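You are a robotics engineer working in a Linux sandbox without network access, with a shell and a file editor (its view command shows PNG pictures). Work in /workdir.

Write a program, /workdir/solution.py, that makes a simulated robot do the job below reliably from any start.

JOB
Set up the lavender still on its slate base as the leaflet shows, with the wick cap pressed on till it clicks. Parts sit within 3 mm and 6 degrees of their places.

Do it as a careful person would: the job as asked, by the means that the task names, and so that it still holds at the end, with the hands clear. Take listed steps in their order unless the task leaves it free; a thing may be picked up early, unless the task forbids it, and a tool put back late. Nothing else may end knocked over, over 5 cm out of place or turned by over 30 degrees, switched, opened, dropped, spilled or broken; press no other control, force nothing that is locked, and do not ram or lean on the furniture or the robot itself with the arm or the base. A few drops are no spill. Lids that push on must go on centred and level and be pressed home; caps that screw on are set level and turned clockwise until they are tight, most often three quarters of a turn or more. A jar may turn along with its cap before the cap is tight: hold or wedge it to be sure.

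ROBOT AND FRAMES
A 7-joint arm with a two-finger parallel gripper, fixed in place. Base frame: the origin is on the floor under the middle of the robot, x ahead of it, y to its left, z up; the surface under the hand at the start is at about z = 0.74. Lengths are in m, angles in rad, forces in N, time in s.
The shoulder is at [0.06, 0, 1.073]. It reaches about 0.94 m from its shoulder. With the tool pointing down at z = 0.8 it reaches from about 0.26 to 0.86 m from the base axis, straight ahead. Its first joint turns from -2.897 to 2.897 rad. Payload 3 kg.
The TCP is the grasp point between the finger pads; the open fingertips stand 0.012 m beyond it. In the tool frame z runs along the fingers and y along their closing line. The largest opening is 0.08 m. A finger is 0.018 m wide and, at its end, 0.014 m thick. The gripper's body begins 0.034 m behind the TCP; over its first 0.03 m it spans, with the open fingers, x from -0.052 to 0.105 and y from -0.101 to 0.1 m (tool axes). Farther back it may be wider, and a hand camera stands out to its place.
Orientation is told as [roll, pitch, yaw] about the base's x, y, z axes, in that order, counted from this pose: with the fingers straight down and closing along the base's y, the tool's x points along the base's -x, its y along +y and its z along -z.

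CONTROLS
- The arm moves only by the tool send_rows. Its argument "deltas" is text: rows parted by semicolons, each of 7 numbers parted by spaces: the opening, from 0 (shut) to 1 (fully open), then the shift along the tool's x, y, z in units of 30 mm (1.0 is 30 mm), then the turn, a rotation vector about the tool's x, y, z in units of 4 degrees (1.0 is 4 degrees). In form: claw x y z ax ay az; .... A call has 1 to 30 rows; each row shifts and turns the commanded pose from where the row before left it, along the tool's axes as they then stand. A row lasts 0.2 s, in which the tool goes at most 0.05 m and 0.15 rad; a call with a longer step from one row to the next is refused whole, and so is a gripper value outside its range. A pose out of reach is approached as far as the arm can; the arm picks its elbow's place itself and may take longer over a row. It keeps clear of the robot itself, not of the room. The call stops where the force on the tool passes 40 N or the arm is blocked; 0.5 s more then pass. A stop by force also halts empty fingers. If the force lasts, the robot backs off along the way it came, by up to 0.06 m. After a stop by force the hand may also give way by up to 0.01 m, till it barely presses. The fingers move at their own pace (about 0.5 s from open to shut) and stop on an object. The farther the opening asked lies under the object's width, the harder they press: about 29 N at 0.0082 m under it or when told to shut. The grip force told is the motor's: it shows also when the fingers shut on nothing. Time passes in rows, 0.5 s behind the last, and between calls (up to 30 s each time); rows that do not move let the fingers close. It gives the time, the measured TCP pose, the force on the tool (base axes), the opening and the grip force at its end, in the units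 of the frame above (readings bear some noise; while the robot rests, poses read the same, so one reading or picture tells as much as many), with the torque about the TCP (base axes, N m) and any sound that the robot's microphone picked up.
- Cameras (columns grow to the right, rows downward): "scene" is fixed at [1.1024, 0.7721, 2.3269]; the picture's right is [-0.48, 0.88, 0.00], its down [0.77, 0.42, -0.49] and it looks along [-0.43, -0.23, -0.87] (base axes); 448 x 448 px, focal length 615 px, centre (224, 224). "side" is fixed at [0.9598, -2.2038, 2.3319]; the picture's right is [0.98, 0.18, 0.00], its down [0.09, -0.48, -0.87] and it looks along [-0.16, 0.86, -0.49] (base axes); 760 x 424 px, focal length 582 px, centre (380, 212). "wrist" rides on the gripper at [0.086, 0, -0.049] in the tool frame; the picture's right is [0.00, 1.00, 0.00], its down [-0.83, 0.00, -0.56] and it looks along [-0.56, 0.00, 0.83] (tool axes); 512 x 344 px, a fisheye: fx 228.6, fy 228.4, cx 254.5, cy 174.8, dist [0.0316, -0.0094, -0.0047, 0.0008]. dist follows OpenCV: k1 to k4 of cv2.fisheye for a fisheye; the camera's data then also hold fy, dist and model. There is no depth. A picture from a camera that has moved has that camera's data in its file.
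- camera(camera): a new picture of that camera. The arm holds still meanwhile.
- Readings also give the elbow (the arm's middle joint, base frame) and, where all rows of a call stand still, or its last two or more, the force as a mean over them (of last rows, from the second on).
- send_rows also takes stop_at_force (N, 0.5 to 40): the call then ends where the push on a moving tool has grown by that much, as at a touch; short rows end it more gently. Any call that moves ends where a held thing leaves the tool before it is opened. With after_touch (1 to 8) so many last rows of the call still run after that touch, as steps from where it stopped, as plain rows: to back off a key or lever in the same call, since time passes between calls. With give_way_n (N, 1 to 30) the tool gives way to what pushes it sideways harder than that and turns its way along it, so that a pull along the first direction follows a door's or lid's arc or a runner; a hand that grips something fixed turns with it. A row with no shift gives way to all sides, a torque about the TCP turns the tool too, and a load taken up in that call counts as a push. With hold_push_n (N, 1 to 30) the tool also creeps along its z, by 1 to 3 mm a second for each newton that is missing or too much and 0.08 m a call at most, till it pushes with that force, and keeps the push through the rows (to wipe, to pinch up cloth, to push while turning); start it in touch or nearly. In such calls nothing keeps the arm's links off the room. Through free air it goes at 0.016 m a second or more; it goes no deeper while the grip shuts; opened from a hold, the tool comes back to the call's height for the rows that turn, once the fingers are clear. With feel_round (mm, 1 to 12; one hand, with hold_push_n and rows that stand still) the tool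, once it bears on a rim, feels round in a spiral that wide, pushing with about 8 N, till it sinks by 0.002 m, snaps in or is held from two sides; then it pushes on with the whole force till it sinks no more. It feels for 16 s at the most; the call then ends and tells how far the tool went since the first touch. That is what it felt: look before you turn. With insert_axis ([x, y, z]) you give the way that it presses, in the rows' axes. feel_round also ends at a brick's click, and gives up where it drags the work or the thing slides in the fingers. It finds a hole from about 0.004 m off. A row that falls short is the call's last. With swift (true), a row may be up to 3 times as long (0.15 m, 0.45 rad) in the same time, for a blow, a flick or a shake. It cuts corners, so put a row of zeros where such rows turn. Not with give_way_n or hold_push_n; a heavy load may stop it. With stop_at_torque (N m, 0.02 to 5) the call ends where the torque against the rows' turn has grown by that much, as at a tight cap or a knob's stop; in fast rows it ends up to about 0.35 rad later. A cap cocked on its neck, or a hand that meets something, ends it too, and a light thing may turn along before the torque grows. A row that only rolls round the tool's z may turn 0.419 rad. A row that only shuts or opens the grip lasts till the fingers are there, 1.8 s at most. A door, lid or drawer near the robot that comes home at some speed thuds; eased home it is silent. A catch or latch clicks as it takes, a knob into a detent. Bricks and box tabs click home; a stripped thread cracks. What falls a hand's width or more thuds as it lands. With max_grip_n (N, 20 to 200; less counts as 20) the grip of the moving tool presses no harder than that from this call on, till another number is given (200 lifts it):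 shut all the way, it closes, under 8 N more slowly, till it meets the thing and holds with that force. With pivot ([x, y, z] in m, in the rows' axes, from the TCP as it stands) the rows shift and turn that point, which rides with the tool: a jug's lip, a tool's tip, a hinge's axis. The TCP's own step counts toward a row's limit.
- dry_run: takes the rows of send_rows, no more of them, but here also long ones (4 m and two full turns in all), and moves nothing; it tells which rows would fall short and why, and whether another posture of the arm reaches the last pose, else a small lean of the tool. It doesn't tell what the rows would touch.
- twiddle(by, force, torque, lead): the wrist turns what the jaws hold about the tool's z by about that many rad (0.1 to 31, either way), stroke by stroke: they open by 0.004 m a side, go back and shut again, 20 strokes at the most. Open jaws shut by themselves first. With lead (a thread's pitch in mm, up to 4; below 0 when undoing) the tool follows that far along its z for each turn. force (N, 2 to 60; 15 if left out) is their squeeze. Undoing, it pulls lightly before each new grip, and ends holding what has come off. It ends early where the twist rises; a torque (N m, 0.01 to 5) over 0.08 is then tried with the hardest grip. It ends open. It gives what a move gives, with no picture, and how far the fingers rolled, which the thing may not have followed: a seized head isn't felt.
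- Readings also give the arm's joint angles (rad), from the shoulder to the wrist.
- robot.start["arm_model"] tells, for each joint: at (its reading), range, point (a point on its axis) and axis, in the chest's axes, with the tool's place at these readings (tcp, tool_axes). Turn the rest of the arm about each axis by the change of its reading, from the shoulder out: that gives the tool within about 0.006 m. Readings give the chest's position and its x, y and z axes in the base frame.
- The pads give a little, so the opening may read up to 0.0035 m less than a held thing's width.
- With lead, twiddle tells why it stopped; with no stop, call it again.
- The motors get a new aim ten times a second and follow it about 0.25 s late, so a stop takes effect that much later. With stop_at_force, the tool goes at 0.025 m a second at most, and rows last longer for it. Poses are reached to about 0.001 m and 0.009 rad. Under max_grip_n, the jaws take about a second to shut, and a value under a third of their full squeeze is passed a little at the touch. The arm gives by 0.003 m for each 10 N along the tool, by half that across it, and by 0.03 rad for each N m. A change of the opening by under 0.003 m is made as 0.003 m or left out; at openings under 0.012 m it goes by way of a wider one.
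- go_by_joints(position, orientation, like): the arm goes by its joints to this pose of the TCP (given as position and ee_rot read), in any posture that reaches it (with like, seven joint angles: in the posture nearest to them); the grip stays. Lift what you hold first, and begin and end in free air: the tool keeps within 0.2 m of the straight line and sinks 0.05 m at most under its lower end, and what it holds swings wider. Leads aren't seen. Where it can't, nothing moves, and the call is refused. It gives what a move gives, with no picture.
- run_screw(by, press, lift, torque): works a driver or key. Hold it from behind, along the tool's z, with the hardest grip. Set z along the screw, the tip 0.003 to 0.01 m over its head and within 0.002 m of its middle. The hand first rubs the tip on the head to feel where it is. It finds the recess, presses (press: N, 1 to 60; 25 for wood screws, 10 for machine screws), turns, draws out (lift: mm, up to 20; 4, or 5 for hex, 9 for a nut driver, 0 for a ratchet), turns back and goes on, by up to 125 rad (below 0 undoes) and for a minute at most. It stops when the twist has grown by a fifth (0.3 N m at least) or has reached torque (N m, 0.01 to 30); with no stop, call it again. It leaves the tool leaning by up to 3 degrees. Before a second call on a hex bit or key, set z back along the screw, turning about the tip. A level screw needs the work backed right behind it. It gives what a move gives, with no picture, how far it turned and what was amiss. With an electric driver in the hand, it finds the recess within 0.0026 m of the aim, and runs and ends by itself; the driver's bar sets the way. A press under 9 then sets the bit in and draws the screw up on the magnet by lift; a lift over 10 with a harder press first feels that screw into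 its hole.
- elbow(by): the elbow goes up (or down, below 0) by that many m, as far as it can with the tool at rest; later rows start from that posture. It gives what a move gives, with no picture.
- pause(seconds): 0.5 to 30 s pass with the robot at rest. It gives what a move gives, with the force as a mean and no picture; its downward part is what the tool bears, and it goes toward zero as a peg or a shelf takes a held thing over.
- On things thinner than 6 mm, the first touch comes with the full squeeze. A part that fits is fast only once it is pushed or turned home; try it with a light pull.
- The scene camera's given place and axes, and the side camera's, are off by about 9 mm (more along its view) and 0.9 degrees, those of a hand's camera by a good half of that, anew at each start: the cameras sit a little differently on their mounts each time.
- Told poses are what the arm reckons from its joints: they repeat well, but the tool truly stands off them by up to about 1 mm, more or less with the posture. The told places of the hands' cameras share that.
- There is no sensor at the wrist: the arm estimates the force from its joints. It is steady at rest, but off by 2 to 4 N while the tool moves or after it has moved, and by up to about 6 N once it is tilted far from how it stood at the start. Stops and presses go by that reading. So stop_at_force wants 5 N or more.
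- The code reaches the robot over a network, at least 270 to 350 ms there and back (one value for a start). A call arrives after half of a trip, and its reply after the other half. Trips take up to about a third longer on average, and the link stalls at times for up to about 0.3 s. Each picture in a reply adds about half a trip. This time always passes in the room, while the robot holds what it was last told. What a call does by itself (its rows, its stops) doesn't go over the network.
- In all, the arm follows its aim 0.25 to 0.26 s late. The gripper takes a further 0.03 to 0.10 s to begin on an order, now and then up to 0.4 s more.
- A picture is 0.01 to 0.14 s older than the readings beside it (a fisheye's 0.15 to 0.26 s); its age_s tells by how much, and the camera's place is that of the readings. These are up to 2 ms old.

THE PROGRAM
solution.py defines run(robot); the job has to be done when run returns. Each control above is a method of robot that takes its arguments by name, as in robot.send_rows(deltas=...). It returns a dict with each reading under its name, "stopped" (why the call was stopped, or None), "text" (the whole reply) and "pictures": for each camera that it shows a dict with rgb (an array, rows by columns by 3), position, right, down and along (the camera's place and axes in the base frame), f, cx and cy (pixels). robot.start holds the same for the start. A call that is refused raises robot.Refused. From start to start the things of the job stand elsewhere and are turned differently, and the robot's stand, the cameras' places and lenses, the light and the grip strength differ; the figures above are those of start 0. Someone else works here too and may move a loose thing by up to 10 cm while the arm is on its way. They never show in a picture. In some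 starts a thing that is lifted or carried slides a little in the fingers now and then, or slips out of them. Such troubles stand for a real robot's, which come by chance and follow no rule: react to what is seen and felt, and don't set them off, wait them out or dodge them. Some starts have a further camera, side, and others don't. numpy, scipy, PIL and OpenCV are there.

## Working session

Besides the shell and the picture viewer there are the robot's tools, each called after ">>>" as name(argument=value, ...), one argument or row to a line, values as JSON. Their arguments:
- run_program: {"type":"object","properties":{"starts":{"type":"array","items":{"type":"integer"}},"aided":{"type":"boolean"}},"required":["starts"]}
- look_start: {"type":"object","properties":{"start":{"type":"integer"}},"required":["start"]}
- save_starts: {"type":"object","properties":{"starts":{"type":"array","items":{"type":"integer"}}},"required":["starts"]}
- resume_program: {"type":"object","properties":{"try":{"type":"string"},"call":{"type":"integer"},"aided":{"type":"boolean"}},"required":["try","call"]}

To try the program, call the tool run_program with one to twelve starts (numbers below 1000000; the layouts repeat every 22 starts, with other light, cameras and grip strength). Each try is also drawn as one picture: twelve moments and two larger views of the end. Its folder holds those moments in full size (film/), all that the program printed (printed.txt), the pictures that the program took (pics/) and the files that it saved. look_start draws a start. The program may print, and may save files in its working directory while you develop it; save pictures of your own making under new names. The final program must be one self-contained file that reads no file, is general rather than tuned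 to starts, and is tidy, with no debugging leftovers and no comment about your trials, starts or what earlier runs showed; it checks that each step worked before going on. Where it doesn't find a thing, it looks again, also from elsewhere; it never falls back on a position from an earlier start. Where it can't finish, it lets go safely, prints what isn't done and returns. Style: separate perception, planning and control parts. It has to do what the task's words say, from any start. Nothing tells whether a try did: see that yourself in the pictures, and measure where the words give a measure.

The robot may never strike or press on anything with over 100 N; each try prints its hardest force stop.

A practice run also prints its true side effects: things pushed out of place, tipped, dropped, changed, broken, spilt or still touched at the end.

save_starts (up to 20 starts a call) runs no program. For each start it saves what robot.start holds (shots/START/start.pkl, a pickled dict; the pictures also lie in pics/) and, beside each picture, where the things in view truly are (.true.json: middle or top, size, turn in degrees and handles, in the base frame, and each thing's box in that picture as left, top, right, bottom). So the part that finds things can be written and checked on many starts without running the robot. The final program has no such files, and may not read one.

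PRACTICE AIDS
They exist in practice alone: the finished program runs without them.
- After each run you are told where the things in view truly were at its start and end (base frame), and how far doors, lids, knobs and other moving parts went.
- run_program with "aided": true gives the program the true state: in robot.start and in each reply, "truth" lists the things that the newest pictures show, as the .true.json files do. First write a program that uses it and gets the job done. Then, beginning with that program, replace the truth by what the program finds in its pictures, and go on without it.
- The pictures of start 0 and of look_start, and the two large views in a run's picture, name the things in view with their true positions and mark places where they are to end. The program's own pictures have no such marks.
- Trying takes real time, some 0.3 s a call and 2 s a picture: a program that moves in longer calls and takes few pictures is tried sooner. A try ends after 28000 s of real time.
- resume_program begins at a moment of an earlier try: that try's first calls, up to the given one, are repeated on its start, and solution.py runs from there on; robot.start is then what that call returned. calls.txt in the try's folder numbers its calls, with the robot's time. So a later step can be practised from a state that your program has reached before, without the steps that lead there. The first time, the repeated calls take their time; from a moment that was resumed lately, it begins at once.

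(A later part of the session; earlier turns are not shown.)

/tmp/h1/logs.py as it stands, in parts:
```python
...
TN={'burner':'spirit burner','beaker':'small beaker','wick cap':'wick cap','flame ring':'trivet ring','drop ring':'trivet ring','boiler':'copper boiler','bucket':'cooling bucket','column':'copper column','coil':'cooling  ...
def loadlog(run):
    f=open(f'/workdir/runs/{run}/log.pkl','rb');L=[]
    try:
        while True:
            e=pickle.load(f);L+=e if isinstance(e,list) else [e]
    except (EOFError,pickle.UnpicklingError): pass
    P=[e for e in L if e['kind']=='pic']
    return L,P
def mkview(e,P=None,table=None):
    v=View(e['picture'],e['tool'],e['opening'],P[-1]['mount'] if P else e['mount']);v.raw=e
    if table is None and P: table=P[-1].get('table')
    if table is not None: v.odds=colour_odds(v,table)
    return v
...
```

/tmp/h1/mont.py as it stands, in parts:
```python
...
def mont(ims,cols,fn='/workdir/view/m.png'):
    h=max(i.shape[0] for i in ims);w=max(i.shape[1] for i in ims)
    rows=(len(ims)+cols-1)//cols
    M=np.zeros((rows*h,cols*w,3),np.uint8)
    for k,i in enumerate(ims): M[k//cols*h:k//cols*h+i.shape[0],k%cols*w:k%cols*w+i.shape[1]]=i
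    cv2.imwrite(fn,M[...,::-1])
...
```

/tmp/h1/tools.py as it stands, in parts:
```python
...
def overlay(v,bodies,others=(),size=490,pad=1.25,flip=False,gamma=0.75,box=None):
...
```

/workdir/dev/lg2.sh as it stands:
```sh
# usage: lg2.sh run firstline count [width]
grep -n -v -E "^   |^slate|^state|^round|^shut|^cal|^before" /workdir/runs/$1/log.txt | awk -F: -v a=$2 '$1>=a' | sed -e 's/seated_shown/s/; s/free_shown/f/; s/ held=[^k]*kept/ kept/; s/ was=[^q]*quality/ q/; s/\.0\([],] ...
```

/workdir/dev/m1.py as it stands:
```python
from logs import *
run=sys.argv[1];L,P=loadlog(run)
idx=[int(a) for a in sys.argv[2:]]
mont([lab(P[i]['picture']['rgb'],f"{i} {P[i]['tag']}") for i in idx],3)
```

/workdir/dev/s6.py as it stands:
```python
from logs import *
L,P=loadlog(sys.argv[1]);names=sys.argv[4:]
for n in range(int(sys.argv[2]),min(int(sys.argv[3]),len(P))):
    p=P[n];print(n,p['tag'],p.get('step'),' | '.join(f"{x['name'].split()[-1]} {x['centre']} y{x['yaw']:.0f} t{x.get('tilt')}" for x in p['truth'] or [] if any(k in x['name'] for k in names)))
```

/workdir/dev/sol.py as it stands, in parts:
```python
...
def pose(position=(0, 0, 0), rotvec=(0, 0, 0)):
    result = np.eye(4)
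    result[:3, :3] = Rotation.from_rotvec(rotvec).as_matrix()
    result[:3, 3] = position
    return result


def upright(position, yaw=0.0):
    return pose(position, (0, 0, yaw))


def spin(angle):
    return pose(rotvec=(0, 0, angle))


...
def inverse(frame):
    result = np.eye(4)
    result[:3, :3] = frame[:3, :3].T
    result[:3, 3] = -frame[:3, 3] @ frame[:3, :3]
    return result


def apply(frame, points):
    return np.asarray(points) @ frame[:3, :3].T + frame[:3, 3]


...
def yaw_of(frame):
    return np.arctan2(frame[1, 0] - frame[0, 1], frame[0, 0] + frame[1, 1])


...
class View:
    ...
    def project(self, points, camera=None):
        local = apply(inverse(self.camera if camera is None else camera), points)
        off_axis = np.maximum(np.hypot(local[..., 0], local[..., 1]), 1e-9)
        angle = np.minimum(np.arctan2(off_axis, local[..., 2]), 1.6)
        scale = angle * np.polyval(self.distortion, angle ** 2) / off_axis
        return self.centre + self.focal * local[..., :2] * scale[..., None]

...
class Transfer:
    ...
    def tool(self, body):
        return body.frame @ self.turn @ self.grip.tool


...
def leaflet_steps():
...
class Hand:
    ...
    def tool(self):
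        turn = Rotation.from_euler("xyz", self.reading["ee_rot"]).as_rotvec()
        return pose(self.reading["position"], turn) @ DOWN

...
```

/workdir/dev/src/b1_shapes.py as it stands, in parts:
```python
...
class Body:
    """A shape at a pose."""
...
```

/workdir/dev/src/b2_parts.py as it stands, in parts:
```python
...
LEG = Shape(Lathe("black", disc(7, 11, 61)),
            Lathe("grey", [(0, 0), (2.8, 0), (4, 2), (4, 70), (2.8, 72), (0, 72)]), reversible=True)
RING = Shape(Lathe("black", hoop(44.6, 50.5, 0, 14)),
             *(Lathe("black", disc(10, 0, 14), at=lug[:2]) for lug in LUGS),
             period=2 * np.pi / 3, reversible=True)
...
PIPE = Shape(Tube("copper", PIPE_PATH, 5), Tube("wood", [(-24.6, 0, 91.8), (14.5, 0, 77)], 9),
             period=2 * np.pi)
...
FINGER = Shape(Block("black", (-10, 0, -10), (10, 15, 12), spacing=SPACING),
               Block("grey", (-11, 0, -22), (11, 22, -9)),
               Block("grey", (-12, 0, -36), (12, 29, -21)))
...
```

```bash
cd /workdir/dev; cat > s7.py <<'EOF'
from logs import *
L,P=loadlog('020_start33')
ld=[e for e in L if e['kind']=='load' and e['step']=='pipe']
ims=[]
for n,e in zip((93,94,95),[ld[0],ld[0],ld[1]]):
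    v=mkview(P[n],P);b=Body(PIPE,v.tool@e['held'])
    ims.append(lab(overlay(v,[b],size=640,box=(262,215,135)),n))
v=mkview(P[92],P);lk=[e for e in L if e['kind']=='look'][-1];ims.append(lab(overlay(v,[Body(PIPE,lk['body'])],size=640,box=(262,215,135)),92))
mont(ims,2)
EOF
python s7.py
```

```text
(no output)
```

View /workdir/view/m.png

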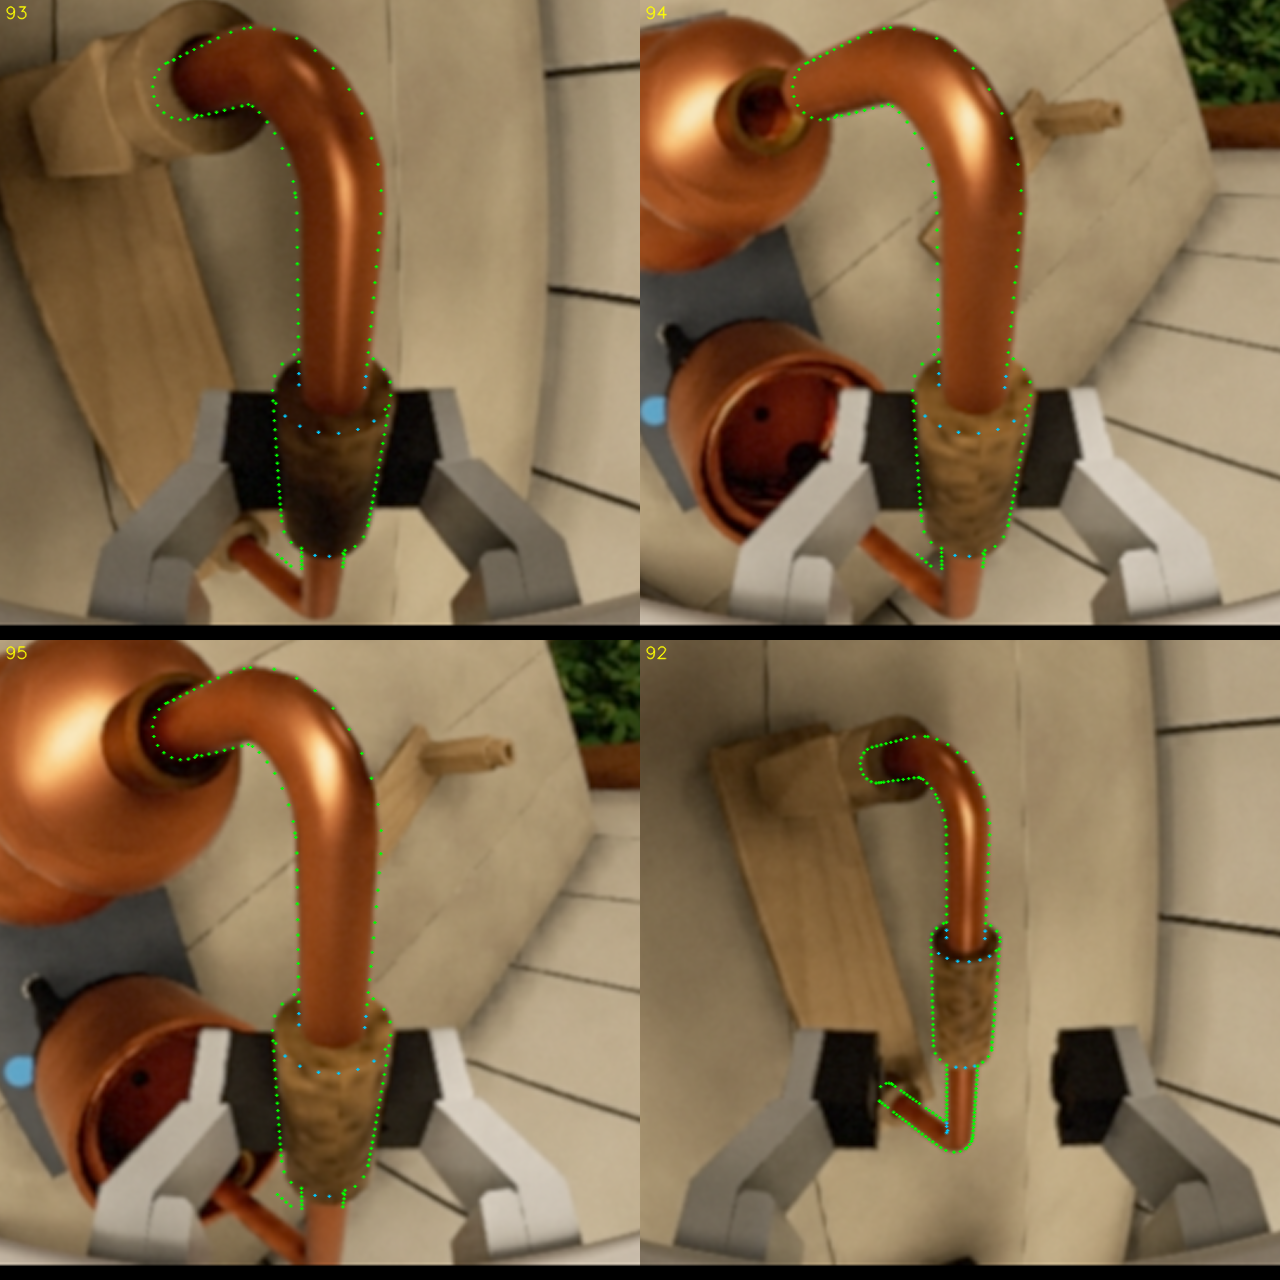

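```bash
cd /workdir/dev; cat > s8.py <<'EOF'
from logs import *
L,P=loadlog('020_start33')
ims=[]
def sil(v,shape,size=640,box=(255,270,100)):
    c,h=np.array(box[:2]),box[2];k=size/(2*h)
    M=np.array([[k,0,size/2-k*c[0]],[0,k,size/2-k*c[1]]])
    im=cv2.warpAffine(np.clip(v.rgb,0,255),M,(size,size),flags=cv2.INTER_CUBIC).clip(0,255).astype(np.uint8)
    for turn in (0,np.pi):
        b=Body(shape,v.tool@spin(turn)@pose((0,v.opening/2,0)))
        for p in v.project(apply(b.frame,shape.crease_points))@M[:,:2].T+M[:,2]:
            cv2.circle(im,tuple(np.rint(p*8).astype(int)),10,(0,255,0),-1,cv2.LINE_AA,3)
    return im[:int(size*0.9)]
NEW=eval(sys.argv[1]) if len(sys.argv)>1 else FINGER
for n,box in ((94,(255,270,100)),(92,(255,270,110)),(100,(255,240,190)),(90,(255,270,100))):
    ims.append(lab(sil(mkview(P[n],P),NEW,box=box),f'{n} {P[n]["opening"]}'))
mont(ims,2)
EOF
python s8.py
```

```text
(no output)
```

View /workdir/view/m.png

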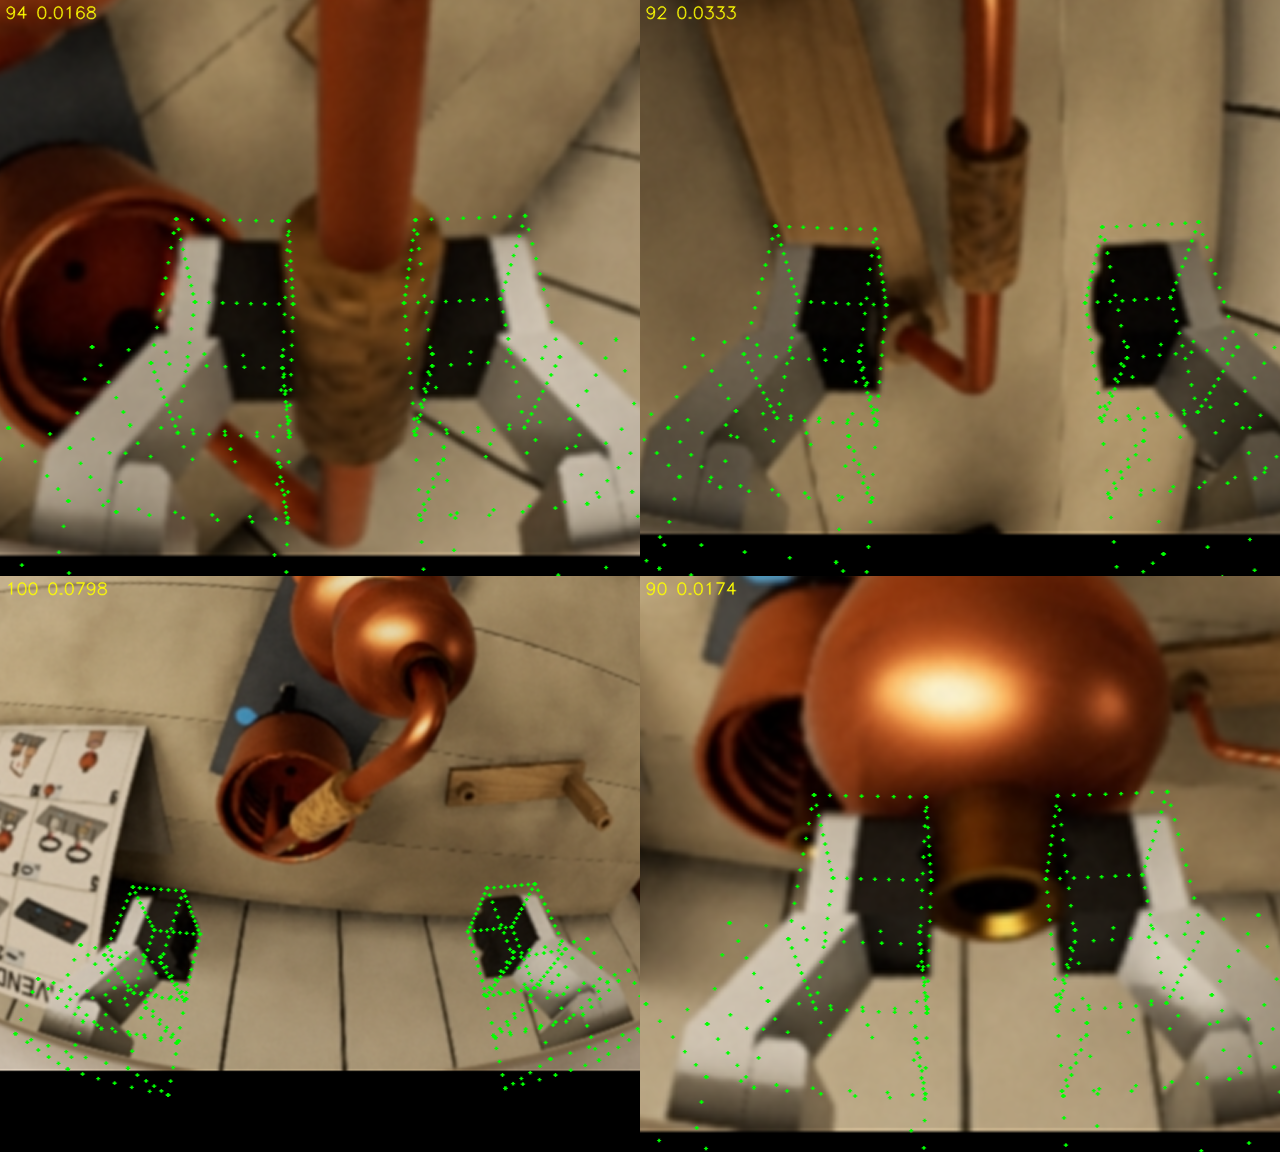

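```bash
cd /workdir/dev; python s8.py 'Shape(Block("black", (-10, 0, -7), (10, 15, 12), spacing=SPACING),Block("grey", (-11, 9, -13), (11, 22, -6)),Block("grey", (-11, 14, -20), (11, 27, -12)),Block("grey", (-12, 17, -36), (12, 29, -19)))'; cd ../runs; sh ../dev/lg2.sh 020_start30 $(grep -n "\[cartridge\]" 020_start30/log.txt | head -1 | cut -d: -f1) 22 200; for s in 32 35; do grep  "\[coil\]" 020_start$s/log.txt | cut -c1-220; done; cd ../dev; python s6.py 020_start31 15 40 beaker slate | cut -c1-150 | head -12
```

```text
752:look [cartridge] body=[333.7,312.4,740.5]/[0,0,0] q=0.797 grip=[0,0,25.3]/[-0,-172,-0] cost=2.02 to=cartridge
763:load [cartridge] kept=0.496 merit=0.626 slid=[-0.7,-0.1,3.7]/[0,-3.8,0] most=5.06
776:measure [cartridge] off=[0.2,-2.5,-0]/[-0,-0,-48] shown=0.509 misfit=0.841
782:trouble [cartridge] what=the fingertips didn't meet the part where it should be tool=[419.4,469.3,1009]/[-24.7,-178.2,0.1]
795:inspect [cartridge] name=cartridge s=0.399 f=0.463 off=0.887 part=[0.1,-2.7,-0]/[-0,-0,-48]
796:inspect [cartridge] name=coil s=0.545 f=0.562 off=0.824 part=[1.9,-1.6,-0.1]/[-0,0.1,-4.6]
797:scene placed 16 missing [] 
802:measure [cartridge] off=[-3.1,-2.7,-0]/[-0,-0,-48] shown=0.55 misfit=1.37
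808:trouble [cartridge] what=the fingertips didn't meet the part where it should be tool=[418.5,464.8,1008.5]/[-152.2,96,0.2]
822:inspect [cartridge] name=cartridge s=0.405 f=0.45 off=1.41 part=[-3.3,-2.6,-0.1]/[-0,-0,-48]
823:inspect [cartridge] name=coil s=0.543 f=0.562 off=0.92 part=[2,-1.9,-0.2]/[-0.1,0.1,-3.7]
824:scene placed 16 missing [] 
829:measure [cartridge] off=[-5.2,-0.3,-0.1]/[0,-0,-48] shown=0.577 misfit=1.73
836:trouble [cartridge] what=the fingertips didn't meet the part where it should be tool=[415.5,463.5,1008.6]/[115.2,-138.1,-0]
849:inspect [cartridge] name=cartridge s=0.419 f=0.419 off=1.8 part=[-5.4,-0.3,-0]/[0,-0,-48]
850:inspect [cartridge] name=coil s=0.555 f=0.57 off=0.869 part=[1.9,-1.8,-0.2]/[-0.1,0,-4.2]
851:scene placed 16 missing [] 
856:measure [cartridge] off=[-7.9,2.1,-0]/[-0,-0,-48] shown=0.541 misfit=2.72
862:trouble [cartridge] what=the fingertips didn't meet the part where it should be tool=[416.4,467.9,1009.5]/[-81.1,152.7,6]
875:inspect [cartridge] name=cartridge s=0.424 f=0.412 off=2.66 part=[-7.8,1.8,-0.1]/[-0,-0,-48]
876:inspect [cartridge] name=coil s=0.544 f=0.561 off=0.907 part=[2.1,-1.8,-0.2]/[-0.1,0,-4.5]
877:scene placed 16 missing [] 
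look [coil] body=[810.1, 174.5, 740.8]/[0.0, 0.0, -80.4] was=[810.0, 173.7, 740.8]/[0.0, 0.0, -56.6] quality=0.698 grip=[0.0, 0.0, 77.0]/[178.5, -23.5, 0.0] cost=0.0858 to=coil
look [coil] body=[810.3, 173.1, 740.8]/[0.0, 0.0, -80.5] was=[810.1, 174.5, 740.8]/[0.0, 0.0, -80.9] quality=0.627 grip=[0.0, 0.0, 77.0]/[178.5, -23.5, 0.0] cost=0.0651 to=coil
shut [coil] held=[0.3, 0.1, 76.7]/[178.3, -23.2, 0.3] shown=0.815
load [coil] held=[0.3, 0.0, 76.7]/[178.3, -23.2, 0.3] kept=0.652 merit=0.652 slid=[-1.1, 0.2, -0.2]/[0.1, 0.0, -8.3] most=7.53
slate [coil] slate=[594.8, 529.7, 740.8]/[-0.0, -0.0, -122.4] was=[594.9, 530.1, 740.8]/[-0.0, -0.0, -122.4] shown=0.967
sunk [coil] proud=0.513 miss=[0.0, -0.6, 0.5]
slate [coil] slate=[594.8, 529.7, 740.8]/[-0.0, -0.0, -122.4] was=[594.9, 530.1, 740.8]/[-0.0, -0.0, -122.4] shown=0.966
measure [coil] off=[0.6, 0.7, -0.0]/[0.0, 0.0, -8.2] shown=0.542 misfit=1.37
trouble [coil] what=the coil sits badly tool=[555.3, 467.7, 963.9]/[53.3, -171.8, 0.3]
slate2 [coil] slate=[594.8, 530.0, 740.8]/[-0.0, -0.0, -122.4] was=[594.9, 530.1, 740.8]/[-0.0, -0.0, -122.4] most=0.0667
inspect [coil] name=coil seated_shown=0.537 free_shown=0.566 off=1.39 part=[0.9, 0.6, -0.1]/[0.0, 0.0, -8.4]
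inspect [coil] name=column seated_shown=0.839 free_shown=0.826 off=0.293 part=[-0.9, 0.1, -0.1]/[-0.0, 0.0, 168.4]
inspect [coil] name=bucket seated_shown=0.896 free_shown=0.896 off=0.186 part=[-0.5, 0.2, 0.0]/[0.0, 0.0, 71.9]
doubt [coil] shape=COIL body=[556.1, 467.7, 826.8]/[0.0, -0.0, -130.7] quality=0.411
look [coil] body=[556.0, 467.7, 826.8]/[0.0, -0.0, -130.8] was=[556.1, 467.7, 826.8]/[0.0, -0.0, -130.7] quality=0.411 grip=[0.0, 0.0, 77.0]/[178.5, -23.5, 0.0] cost=0.0091 to=coil
shut [coil] held=[-0.2, -0.6, 77.4]/[-178.3, 23.4, -0.0] shown=0.409
load [coil] held=[-0.2, 0.0, 77.4]/[-178.3, 23.4, -0.0] kept=0.658 merit=0.658 slid=[-0.4, -0.3, -0.7]/[0.1, 0.2, 0.9] most=1.11
slate [coil] slate=[594.6, 529.8, 740.8]/[-0.0, -0.0, -122.4] was=[594.9, 530.1, 740.8]/[-0.0, -0.0, -122.4] shown=0.918
sunk [coil] proud=-0.22 miss=[0.5, -0.1, -0.2]
slate [coil] slate=[594.7, 529.6, 740.8]/[-0.0, -0.0, -122.4] was=[594.9, 530.1, 740.8]/[-0.0, -0.0, -122.4] shown=0.97
measure [coil] off=[1.9, 0.2, -0.0]/[0.0, -0.0, 0.2] shown=0.56 misfit=0.622
look [coil] body=[809.9, 126.6, 741.1]/[0.0, 0.0, 88.5] was=[810.0, 125.9, 741.1]/[0.0, 0.0, 122.2] quality=0.691 grip=[0.0, 0.0, 77.0]/[180.0, -0.0, 0.0] cost=0.184 to=coil
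look [coil] body=[810.0, 126.7, 741.1]/[0.0, 0.0, 88.6] was=[809.9, 126.6, 741.1]/[0.0, 0.0, 89.0] quality=0.647 grip=[0.0, 0.0, 77.0]/[173.9, 46.6, 0.0] cost=0.223 to=coil
shut [coil] held=[0.3, 0.3, 77.5]/[173.6, 46.5, 0.1] shown=0.816
load [coil] held=[0.3, 0.0, 77.5]/[173.6, 46.5, 0.1] kept=0.731 merit=0.731 slid=[0.2, 0.2, -0.4]/[0.1, 0.2, 12.1] most=9.91
slate [coil] slate=[516.3, 375.0, 741.1]/[0.0, 0.0, -45.0] was=[516.3, 375.1, 741.1]/[0.0, 0.0, -45.0] shown=0.902
sunk [coil] proud=0.241 miss=[0.2, 0.5, 0.2]
slate [coil] slate=[516.4, 374.7, 741.1]/[0.0, 0.0, -45.1] was=[516.3, 375.1, 741.1]/[0.0, 0.0, -45.0] shown=0.777
measure [coil] off=[1.5, 0.5, 0.0]/[-0.0, -0.0, 12.2] shown=0.463 misfit=2.03
trouble [coil] what=the coil sits badly tool=[567.0, 324.4, 964.6]/[179.8, -4.7, -0.0]
slate2 [coil] slate=[516.4, 375.0, 741.1]/[0.0, 0.0, -45.0] was=[516.3, 375.1, 741.1]/[0.0, 0.0, -45.0] most=0.168
inspect [coil] name=coil seated_shown=0.441 free_shown=0.562 off=2.06 part=[0.1, -1.0, -1.7]/[-0.9, 0.1, 12.3]
inspect [coil] name=column seated_shown=0.861 free_shown=0.832 off=0.0163 part=[0.0, 0.0, -0.0]/[0.0, 0.0, 84.1]
inspect [coil] name=bucket seated_shown=0.882 free_shown=0.876 off=0.127 part=[0.4, -0.1, 0.1]/[-0.0, 0.0, -12.1]
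doubt [coil] shape=COIL body=[566.9, 323.0, 825.5]/[-0.8, 0.5, -32.7] quality=0.418
look [coil] body=[567.1, 324.0, 825.5]/[-0.8, 0.4, -31.2] was=[566.9, 323.0, 825.5]/[-0.8, 0.5, -32.7] quality=0.495 grip=[0.0, 0.0, 77.0]/[155.9, -90.0, 0.0] cost=0.105 to=coil
shut [coil] held=[-0.2, 0.1, 77.7]/[-156.0, 89.5, -0.3] shown=0.415
load [coil] held=[-0.2, 0.0, 77.7]/[-156.0, 89.5, -0.3] kept=0.532 merit=0.646 slid=[0.0, 0.2, -1.9]/[0.3, -0.3, 0.6] most=2.25
slate [coil] slate=[516.0, 375.0, 741.1]/[0.0, 0.0, -45.0] was=[516.3, 375.1, 741.1]/[0.0, 0.0, -45.0] shown=0.977
sunk [coil] proud=0.209 miss=[0.4, -0.8, 0.2]
slate [coil] slate=[516.0, 374.9, 741.1]/[0.0, 0.0, -45.0] was=[516.3, 375.1, 741.1]/[0.0, 0.0, -45.0] shown=0.982
measure [coil] off=[0.8, -0.6, -0.0]/[-0.0, 0.0, 0.0] shown=0.511 misfit=0.313
15 views_from None base [0.436, 0.577, 0.751] y-43 t0 | beaker [0.255, 0.598, 0.761] y-131 t0
16 line_up burner base [0.436, 0.577, 0.751] y-43 t0 | beaker [0.255, 0.598, 0.761] y-131 t0
17 take burner base [0.436, 0.577, 0.751] y-43 t0 | beaker [0.255, 0.598, 0.761] y-131 t0
18 check_load burner base [0.436, 0.577, 0.751] y-43 t0 | beaker [0.255, 0.598, 0.761] y-131 t0
19 measure burner base [0.436, 0.577, 0.751] y-43 t0 | beaker [0.255, 0.598, 0.761] y-131 t0
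20 line_up beaker base [0.436, 0.577, 0.751] y-43 t0 | beaker [0.255, 0.598, 0.761] y-131 t0
21 take beaker base [0.436, 0.577, 0.751] y-43 t0 | beaker [0.255, 0.597, 0.762] y-131 t0
22 check_load beaker base [0.436, 0.577, 0.751] y-43 t0 | beaker [0.488, 0.527, 0.815] y-151 t0
23 measure beaker base [0.436, 0.577, 0.751] y-43 t0 | beaker [0.486, 0.527, 0.779] y-151 t0
24 line_up wick cap base [0.436, 0.577, 0.751] y-43 t0 | beaker [0.486, 0.527, 0.779] y-151 t0
25 take wick cap base [0.436, 0.577, 0.751] y-43 t0 | beaker [0.486, 0.527, 0.779] y-151 t0
26 check_load wick cap base [0.436, 0.577, 0.751] y-43 t0 | beaker [0.486, 0.527, 0.779] y-151 t0
```

View /workdir/view/m.png

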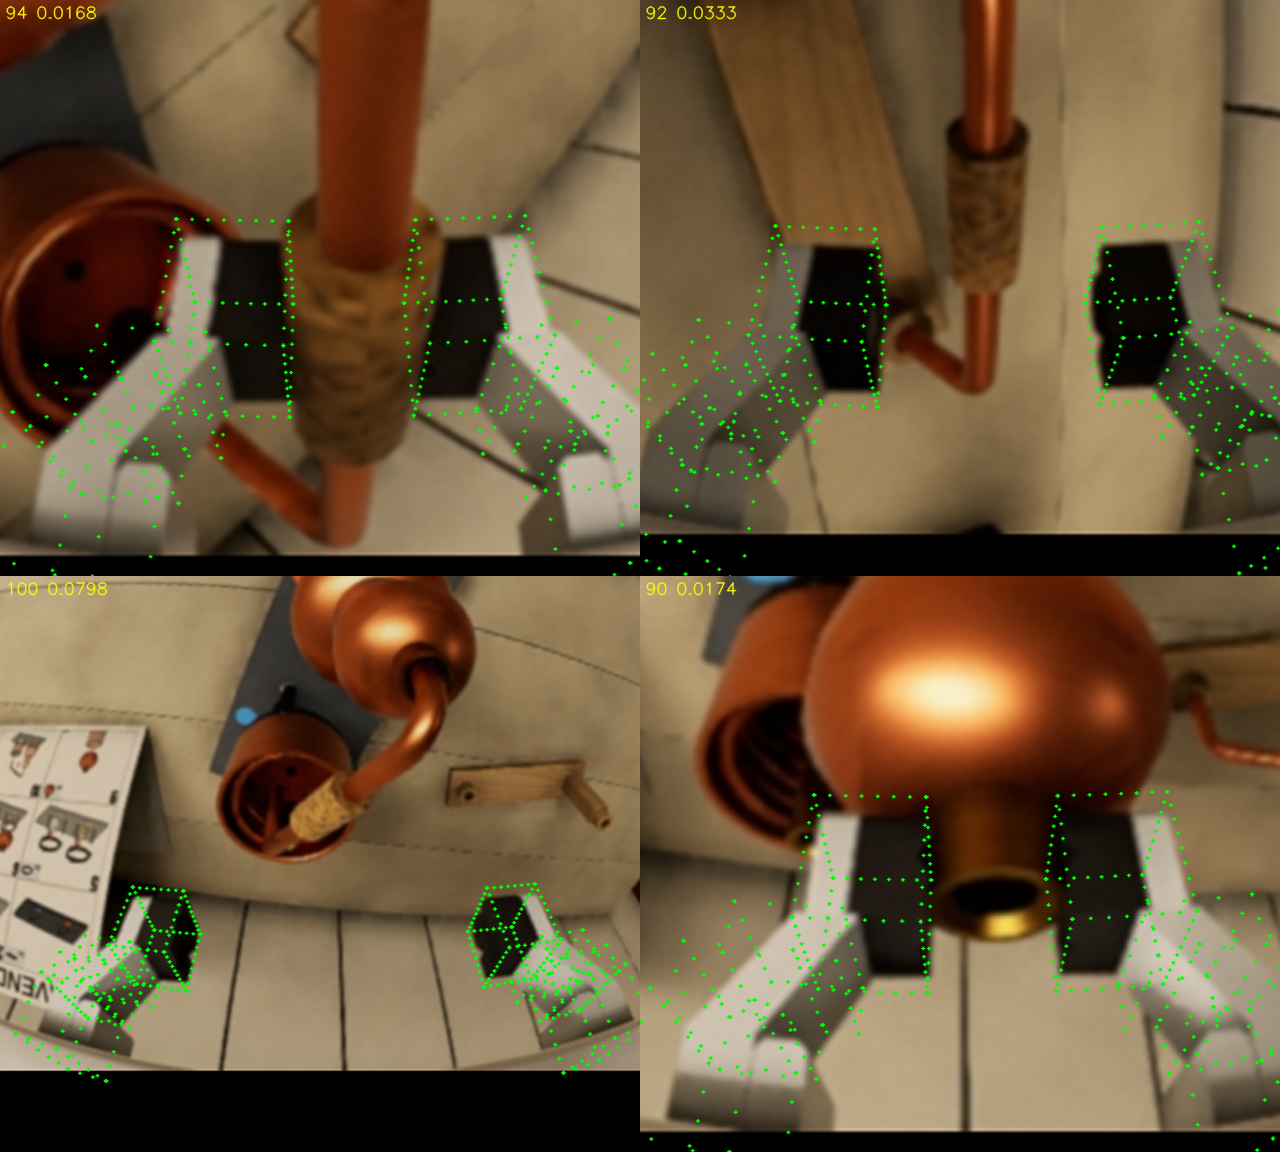

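```bash
cd /workdir/runs; sed -n '752,782p' 020_start30/log.txt | cut -c1-230; cd ../dev; n=$(sed -n '751p' ../runs/020_start30/log.txt | awk '{print $2}'); python s6.py 020_start30 $n $((n+6)) cartridge column slate; python m1.py 020_start30 $n $((n+1)) $((n+2)) $((n+3)) $((n+4)) $((n+5))
```

```text
look [cartridge] body=[333.7, 312.4, 740.5]/[0.0, 0.0, 0.0] was=[334.2, 312.7, 740.5]/[0.0, 0.0, 0.0] quality=0.797 grip=[0.0, 0.0, 25.3]/[-0.0, -172.0, -0.0] cost=2.02 to=cartridge
   c528 t1318.9 n1 {'stop_at_force': 8} p[0.3335, 0.3122, 0.8053] F[-0.6, 0.4, -0.4] w0.0584 g0.0 
   c529 t1320.5 n1 {'stop_at_force': 8} p[0.3345, 0.3127, 0.7879] F[-0.6, 0.4, -1.1] w0.0584 g0.1 
   c530 t1321.9 n1 {'stop_at_force': 8} p[0.3328, 0.3127, 0.773] F[-0.4, -0.8, -1.5] w0.0584 g0.1 
   c531 t1323.2 n1 {'stop_at_force': 8} p[0.3337, 0.3121, 0.7655] F[-1.2, 0.4, -0.5] w0.0584 g0.0 
   c532 t1325.3 n4  p[0.3341, 0.3124, 0.7666] F[-1.6, 0.8, -0.7] w0.0422 g42.1 mean force: [-1.33, 0.46, -0.46]
   pic 130 take 444MB
shut [cartridge] held=[-3.5, 0.3, 26.1]/[0.2, 172.1, 0.2] shown=0.734
   c534 t1328.6 n9  p[0.3341, 0.312, 0.8261] F[-0.6, -0.5, -2.7] w0.0422 g42.0 mean force: [-0.75, -0.6, -2.59]
   c535 t1333.2 n18  p[0.4166, 0.4694, 0.9882] F[0.0, -0.7, -1.4] w0.0418 g40.4 mean force: [-0.08, -0.72, -1.32]
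   pic 131 check_load 444MB
load [cartridge] held=[-3.5, 0.0, 26.1]/[0.2, 172.1, 0.2] kept=0.496 merit=0.626 slid=[-0.7, -0.1, 3.7]/[0.0, -3.8, 0.0] most=5.06
slate [cartridge] slate=[444.3, 536.3, 740.5]/[0.0, 0.0, 68.0] was=[443.8, 536.8, 740.5]/[0.0, 0.0, 68.1] shown=0.959
   c537 t1335.4 n1 {'stop_at_force': 8} p[0.4172, 0.4698, 0.9767] F[-0.5, 0.0, -1.7] w0.0418 g40.3 
   c538 t1336.6 n1 {'stop_at_force': 8} p[0.4176, 0.4693, 0.9681] F[-0.5, 0.4, -0.6] w0.0418 g40.1 
   c539 t1337.7 n1 {'stop_at_force': 8} p[0.417, 0.469, 0.9632] F[0.1, 0.4, -1.3] w0.0418 g40.1 
   c540 t1339.0 n1 {'stop_at_force': 8} p[0.4173, 0.4685, 0.9575] F[-0.3, -1.0, -1.5] w0.0418 g40.1 
   c541 t1340.0 n1 {'stop_at_force': 8} p[0.4175, 0.4695, 0.9534] F[0.1, -0.6, -1.4] w0.0418 g40.8 
   c542 t1341.7 n3  p[0.4174, 0.4695, 0.9534] F[0.1, -0.7, -1.2] w0.058 g0.1 mean force: [0.11, -0.71, -1.28]
   c543 t1344.4 n9  p[0.4214, 0.4706, 1.0129] F[-0.8, 0.3, -0.9] w0.058 g0.0 mean force: [-0.91, 0.21, -0.83]
state placed 16 missing [] 
round at call 543
   pic 132 measure 444MB
slate [cartridge] slate=[444.5, 536.1, 740.5]/[0.0, 0.0, 68.0] was=[443.8, 536.8, 740.5]/[0.0, 0.0, 68.1] shown=0.967
measure [cartridge] off=[0.2, -2.5, -0.0]/[-0.0, -0.0, -48.0] shown=0.509 misfit=0.841
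   c545 t1346.8 n1  p[0.4213, 0.4707, 1.0128] F[-0.7, 0.4, -1.0] w0.0 g32.3 mean force: [-0.75, 0.43, -0.93]
   c546 t1350.4 n13  p[0.4187, 0.4689, 0.9604] F[-0.7, -0.6, -0.5] w0.0 g32.3 mean force: [-0.55, -0.51, -0.5]
   c547 t1351.8 n1 {'stop_at_force': 8} p[0.4193, 0.4694, 0.949] F[-1.4, -0.5, 4.6] w0.0 g32.6 
   c548 t1353.2 n1 {'stop_at_force': 8} p[0.4197, 0.4694, 0.9488] F[-0.7, -1.0, 0.0] w0.0 g32.6 stopped in row 1: the force on the tool changed by as much as was asked; the commanded pose now lies on the row's line, as far along a
   c549 t1355.9 n9  p[0.4194, 0.4693, 1.009] F[-0.3, 0.2, -0.7] w0.0 g32.5 mean force: [-0.36, -0.03, -0.77]
trouble [cartridge] what=the fingertips didn't meet the part where it should be tool=[419.4, 469.3, 1009.0]/[-24.7, -178.2, 0.1]
129 line_up cartridge base [0.444, 0.536, 0.751] y68 t0 | column [0.416, 0.469, 0.905] y-35 t0 | cartridge [0.333, 0.313, 0.753] y-125 t0
130 take cartridge base [0.444, 0.536, 0.751] y68 t0 | column [0.416, 0.469, 0.905] y-35 t0 | cartridge [0.334, 0.313, 0.753] y-125 t0
131 check_load cartridge base [0.444, 0.536, 0.751] y68 t0 | column [0.416, 0.469, 0.905] y-35 t0 | cartridge [0.416, 0.47, 0.972] y-149 t1
132 measure cartridge base [0.444, 0.536, 0.751] y68 t0 | column [0.416, 0.469, 0.905] y-35 t0 | cartridge [0.42, 0.471, 0.915] y-73 t90
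133 views_from cartridge base [0.444, 0.536, 0.751] y68 t0 | column [0.416, 0.469, 0.905] y-35 t0 | cartridge [0.42, 0.471, 0.915] y-73 t90
134 views_from cartridge base [0.444, 0.536, 0.751] y68 t0 | column [0.416, 0.469, 0.905] y-35 t0 | cartridge [0.42, 0.471, 0.915] y-73 t90
```

View /workdir/view/m.png

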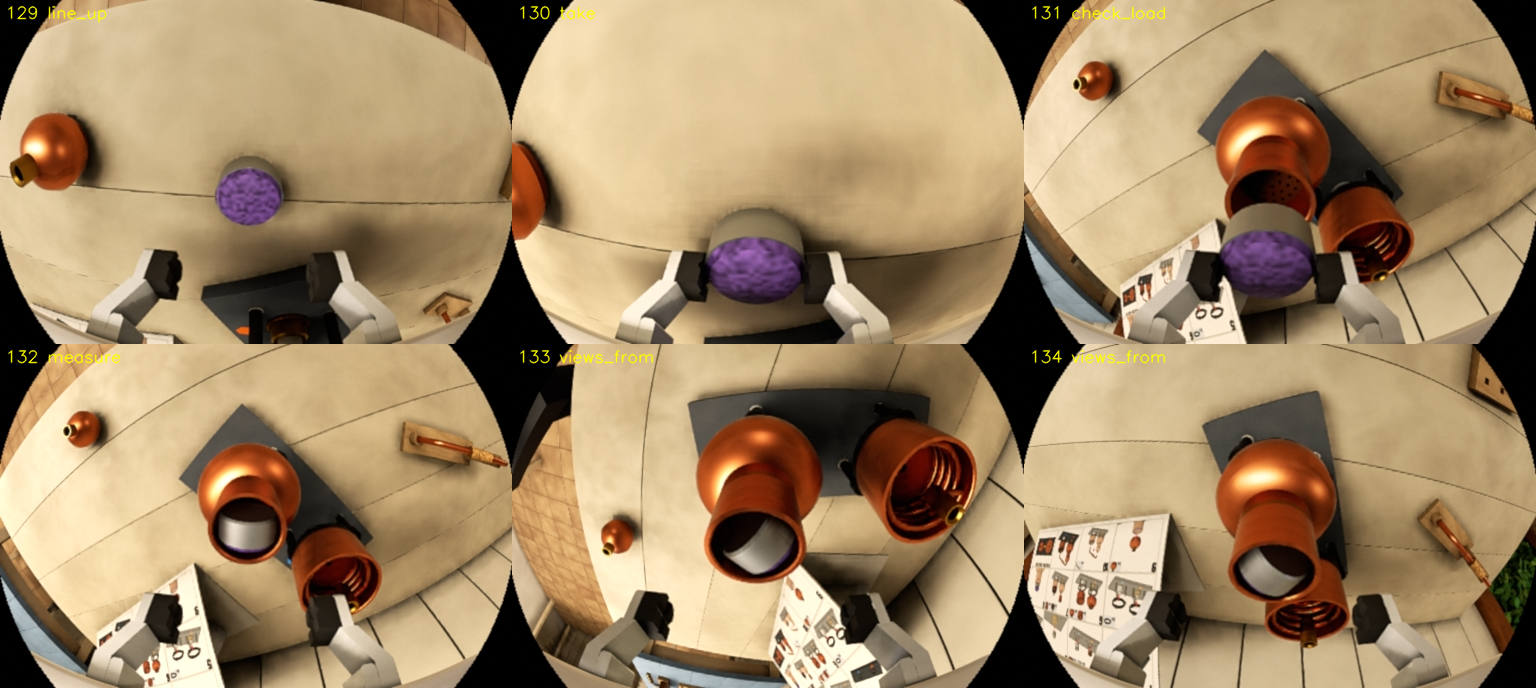

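```bash
cd /workdir/dev; cat > s9.py <<'EOF'
from logs import *
import os
steps={s.name:s for s in leaflet_steps()};E=defaultdict(list);keep=[]
for run in sorted(os.listdir('/workdir/runs')):
    if not os.path.exists(f'/workdir/runs/{run}/log.pkl') or int(run[:3])<12: continue
    L,P=loadlog(run)
    if not P[-1].get('truth'): continue
    n=-1;slate=None;scene=None
    for e in L:
        if e['kind']=='pic': last=e;n+=1
        if e['kind']=='slate': slate=e['slate']
        if e['kind']=='state': scene=e
        if e['kind']=='load':
            t=[x for x in last['truth'] or [] if x['name']==TN.get(e['step'])]
            if e['step'] in('pipe','cartridge','coil'): keep.append(dict(run=run,n=n,pic=dict(last,truth=None),truth=last['truth'],note=e,mount=P[-1]['mount'],table=P[-1]['table'],scene=scene))
        if e['kind']=='measure' and e['step'] in steps and last.get('truth'):
            s=steps[e['step']];sl=[x for x in last['truth'] if x['name']=='slate base']
            t=[x for x in last['truth'] if x['name']==TN[s.name]]
            if not sl or not t or s.shape in(LEG,RING): continue
            F=upright((*sl[0]['centre'][:2],0.74),yaw_of(slate))
            d=(apply(inverse(F@s.place),t[0]['centre'])-s.shape.middle)*1000
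            if np.abs(d).max()<6: E[s.name].append(np.r_[d[:2],e['off'][:2,3]*1000])
for k,v in E.items():
    v=np.array(v);print(f"{k:10s} n{len(v)} true mean {v[:,:2].mean(0)} sd {v[:,:2].std(0)} | seen mean {v[:,2:].mean(0)} sd {v[:,2:].std(0)} | diff sd {(v[:,:2]-v[:,2:]).std(0)} max seen {np.linalg.norm(v[:,2:],axis=1).max():.1f}")
pickle.dump(keep,open('/tmp/loads.pkl','wb'));print(len(keep))
EOF
python s9.py; head -30 x4.py; ls -la x*.py; grep "\[coil\]" ../runs/020_start30/log.txt | grep -E "^(look|load|measure|sunk|trouble)" | cut -c1-200 | head -20
```

```text
burner     n46 true mean [ 0.05 -0.26] sd [0.64 0.68] | seen mean [-0.05  0.03] sd [0.44 0.48] | diff sd [0.51 0.6 ] max seen 1.3
beaker     n52 true mean [-0.24  0.45] sd [0.89 1.19] | seen mean [-0.04  0.4 ] sd [0.62 0.75] | diff sd [0.7  0.66] max seen 2.3
boiler     n38 true mean [-0.28  0.16] sd [0.8  0.69] | seen mean [-0.05  0.16] sd [0.55 0.46] | diff sd [0.46 0.54] max seen 1.6
bucket     n36 true mean [ 0.08 -0.04] sd [0.73 0.78] | seen mean [-0.13  0.14] sd [0.64 0.67] | diff sd [0.49 0.54] max seen 1.7
column     n34 true mean [-0.11 -0.2 ] sd [0.67 0.67] | seen mean [-0.06  0.08] sd [0.44 0.49] | diff sd [0.47 0.62] max seen 1.5
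cartridge  n47 true mean [ 0.14 -0.19] sd [1.49 1.29] | seen mean [ 0.11 -0.01] sd [1.28 1.14] | diff sd [0.54 0.63] max seen 3.5
head       n32 true mean [-0.08 -0.2 ] sd [0.72 0.71] | seen mean [0.03 0.15] sd [0.5 0.5] | diff sd [0.64 0.79] max seen 1.3
wick cap   n3 true mean [0.22 0.01] sd [0.64 0.73] | seen mean [ 0.58 -0.46] sd [0.31 0.82] | diff sd [0.94 0.2 ] max seen 1.6
coil       n15 true mean [0.58 0.33] sd [0.78 0.78] | seen mean [ 0.56 -0.07] sd [0.77 0.65] | diff sd [0.7  0.81] max seen 1.8
pipe       n6 true mean [ 0.38 -0.3 ] sd [0.71 0.96] | seen mean [ 0.21 -0.  ] sd [0.63 0.81] | diff sd [0.65 0.5 ] max seen 1.6
104

def run(robot):
    st = Station(robot); hand, arm = st.hand, st.arm
    def ik(tool):
        tools = np.array([tool]); polar = np.array([arm.polar(tool)])
        angles = np.tile([0, 0.4, 0, 1.9, 0, 0.9, 0.0], (1, 1)); angles[:, 0], angles[:, 6] = polar[:, 0], -polar[:, 3]
        for _ in range(20):
            reached, points, axes = arm.forward(angles)
            turns = Rotation.from_matrix(tools[:, :3, :3] @ reached[:, :3, :3].swapaxes(1, 2))
            errors = np.c_[tools[:, :3, 3] - reached[:, :3, 3], 0.3 * turns.as_rotvec()]
            rates = np.concatenate([np.cross(axes, reached[:, None, :3, 3] - points), 0.3 * axes], 2); rates[:, 2] = 0
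            steps = np.linalg.solve(rates @ rates.swapaxes(1, 2) + 2e-4 * np.eye(7), rates @ errors[..., None])[..., 0]
            angles += steps / np.maximum(np.abs(steps).max(1, keepdims=True) / 0.3, 1)
        return angles[0]
    def show(tag):
        r = hand.reading
        print(tag, r["clock"], np.round(r["position"], 4), np.round(r["ee_rot"], 3), r["joint angles"], "drift", round(arm.wrist_drift(hand.tool, r["joint angles"]) * 1000, 1), r["gripper_width"], r["stopped"])
    for goal in [(0.1, 0.45, 1.05, 0, 0, 0), (1.4, 0.62, 1.05, 1.2, 0.0, 0.5), (0.4, 0.62, 1.02, 0.3, 0.5, -0.3), (1.0, 0.5, 1.05, 2.5, 0.0, 0.9), (0.2, 0.4, 1.05, 0.0, 0.0, 0.0)]:
        tool = arm.tool_at(*goal); path = st.planner().route(hand.tool, tool, hand.width)
        if path is None: print("no route"); continue
        hand.follow(path, rests=2); show("at   ")
        like = ik(hand.tool); print("   like", like.round(3))
        try:
            hand.reading = robot.go_by_joints(position=hand.reading["position"], orientation=hand.reading["ee_rot"], like=like.tolist())
            show("reset"); print(_fmt(hand.reading["text"]))
        except robot.Refused as e: print("refused", e)
        hand.follow(straight(hand.tool, raised(hand.tool, -0.04), 0.01), rests=2); show("down ")
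-rw-r--r-- 1 agent agent 1912 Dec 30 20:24 x1.py
-rw-r--r-- 1 agent agent  204 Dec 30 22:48 x2.py
-rw-r--r-- 1 agent agent  478 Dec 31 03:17 x3.py
-rw-r--r-- 1 agent agent 1951 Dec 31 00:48 x4.py
-rw-r--r-- 1 agent agent 1375 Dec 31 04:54 x5.py
look [coil] body=[688.8, 181.4, 740.5]/[-0.0, -0.0, -154.8] was=[688.4, 181.1, 740.5]/[0.0, 0.0, 131.6] quality=0.705 grip=[0.0, 0.0, 77.0]/[127.3, 127.3, 0.0] cost=0.27 to=coil
look [coil] body=[688.4, 181.1, 740.5]/[-0.0, -0.0, -155.7] was=[688.8, 181.4, 740.5]/[-0.0, -0.0, -154.8] quality=0.677 grip=[0.0, 0.0, 77.0]/[155.9, -90.0, 0.0] cost=0.207 to=coil
trouble [coil] what=a part slipped out of the fingers tool=[683.1, 213.8, 1021.9]/[31.7, 177.1, -0.3]
look [coil] body=[688.1, 198.4, 806.0]/[18.5, 159.3, 69.3] was=[687.2, 195.3, 806.0]/[18.2, 159.4, 69.3] quality=0.476 grip=[0.0, 41.5, 8.0]/[0.0, 0.0, 0.0] cost=22.7 to=None
load [coil] held=[-0.1, -41.5, -8.0]/[-0.1, 0.1, 0.5] kept=0.597 merit=0.628 slid=[1.1, 1.0, 11.0]/[0.2, -0.1, -0.4] most=11
sunk [coil] proud=-1.48 miss=[0.0, -0.7, -1.5]
look [coil] body=[446.0, 115.5, 740.5]/[0.0, 0.0, 150.6] was=[446.0, 115.4, 740.5]/[0.0, 0.0, 158.4] quality=0.683 grip=[0.0, 0.0, 77.0]/[173.9, -46.6, 0.0] cost=1.78 to=coil
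look [coil] body=[445.9, 115.1, 740.5]/[0.0, 0.0, 150.5] was=[446.0, 115.5, 740.5]/[0.0, 0.0, 150.1] quality=0.674 grip=[0.0, 0.0, 77.0]/[173.9, -46.6, 0.0] cost=1.79 to=coil
load [coil] held=[-0.1, 0.0, 76.9]/[173.7, -47.0, 0.7] kept=0.697 merit=0.697 slid=[-0.2, 0.1, -0.1]/[0.1, 0.1, -2.2] most=1.94
sunk [coil] proud=0.0687 miss=[1.2, 0.3, 0.1]
measure [coil] off=[1.3, -1.5, -0.0]/[-0.0, -0.0, -1.7] shown=0.513 misfit=0.635
measure [coil] off=[-7.2, 1.2, -0.1]/[-0.0, 0.0, -48.0] shown=0.572 misfit=2.42
trouble [coil] what=the fingertips didn't meet the part where it should be tool=[415.6, 468.5, 1009.3]/[-96.3, 143.8, 6.7]
measure [coil] off=[-9.4, 3.4, -0.1]/[-0.0, 0.0, -48.0] shown=0.617 misfit=3.34
trouble [coil] what=the fingertips didn't meet the part where it should be tool=[414.6, 466.8, 1008.8]/[-80.6, 152.7, 5.8]
measure [coil] off=[-7.5, 1.1, -0.1]/[-0.0, 0.0, -48.0] shown=0.54 misfit=2.53
trouble [coil] what=the fingertips didn't meet the part where it should be tool=[415.8, 468.4, 1009.5]/[-96.9, 143.9, 6.5]
measure [coil] off=[-9.7, 3.4, -0.1]/[-0.0, 0.0, -48.0] shown=0.677 misfit=3.41
trouble [coil] what=the fingertips didn't meet the part where it should be tool=[414.3, 466.9, 1009.7]/[-81.0, 152.6, 5.7]
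measure [coil] off=[-7.8, 0.9, -0.1]/[-0.0, 0.0, -48.0] shown=0.631 misfit=2.6
```

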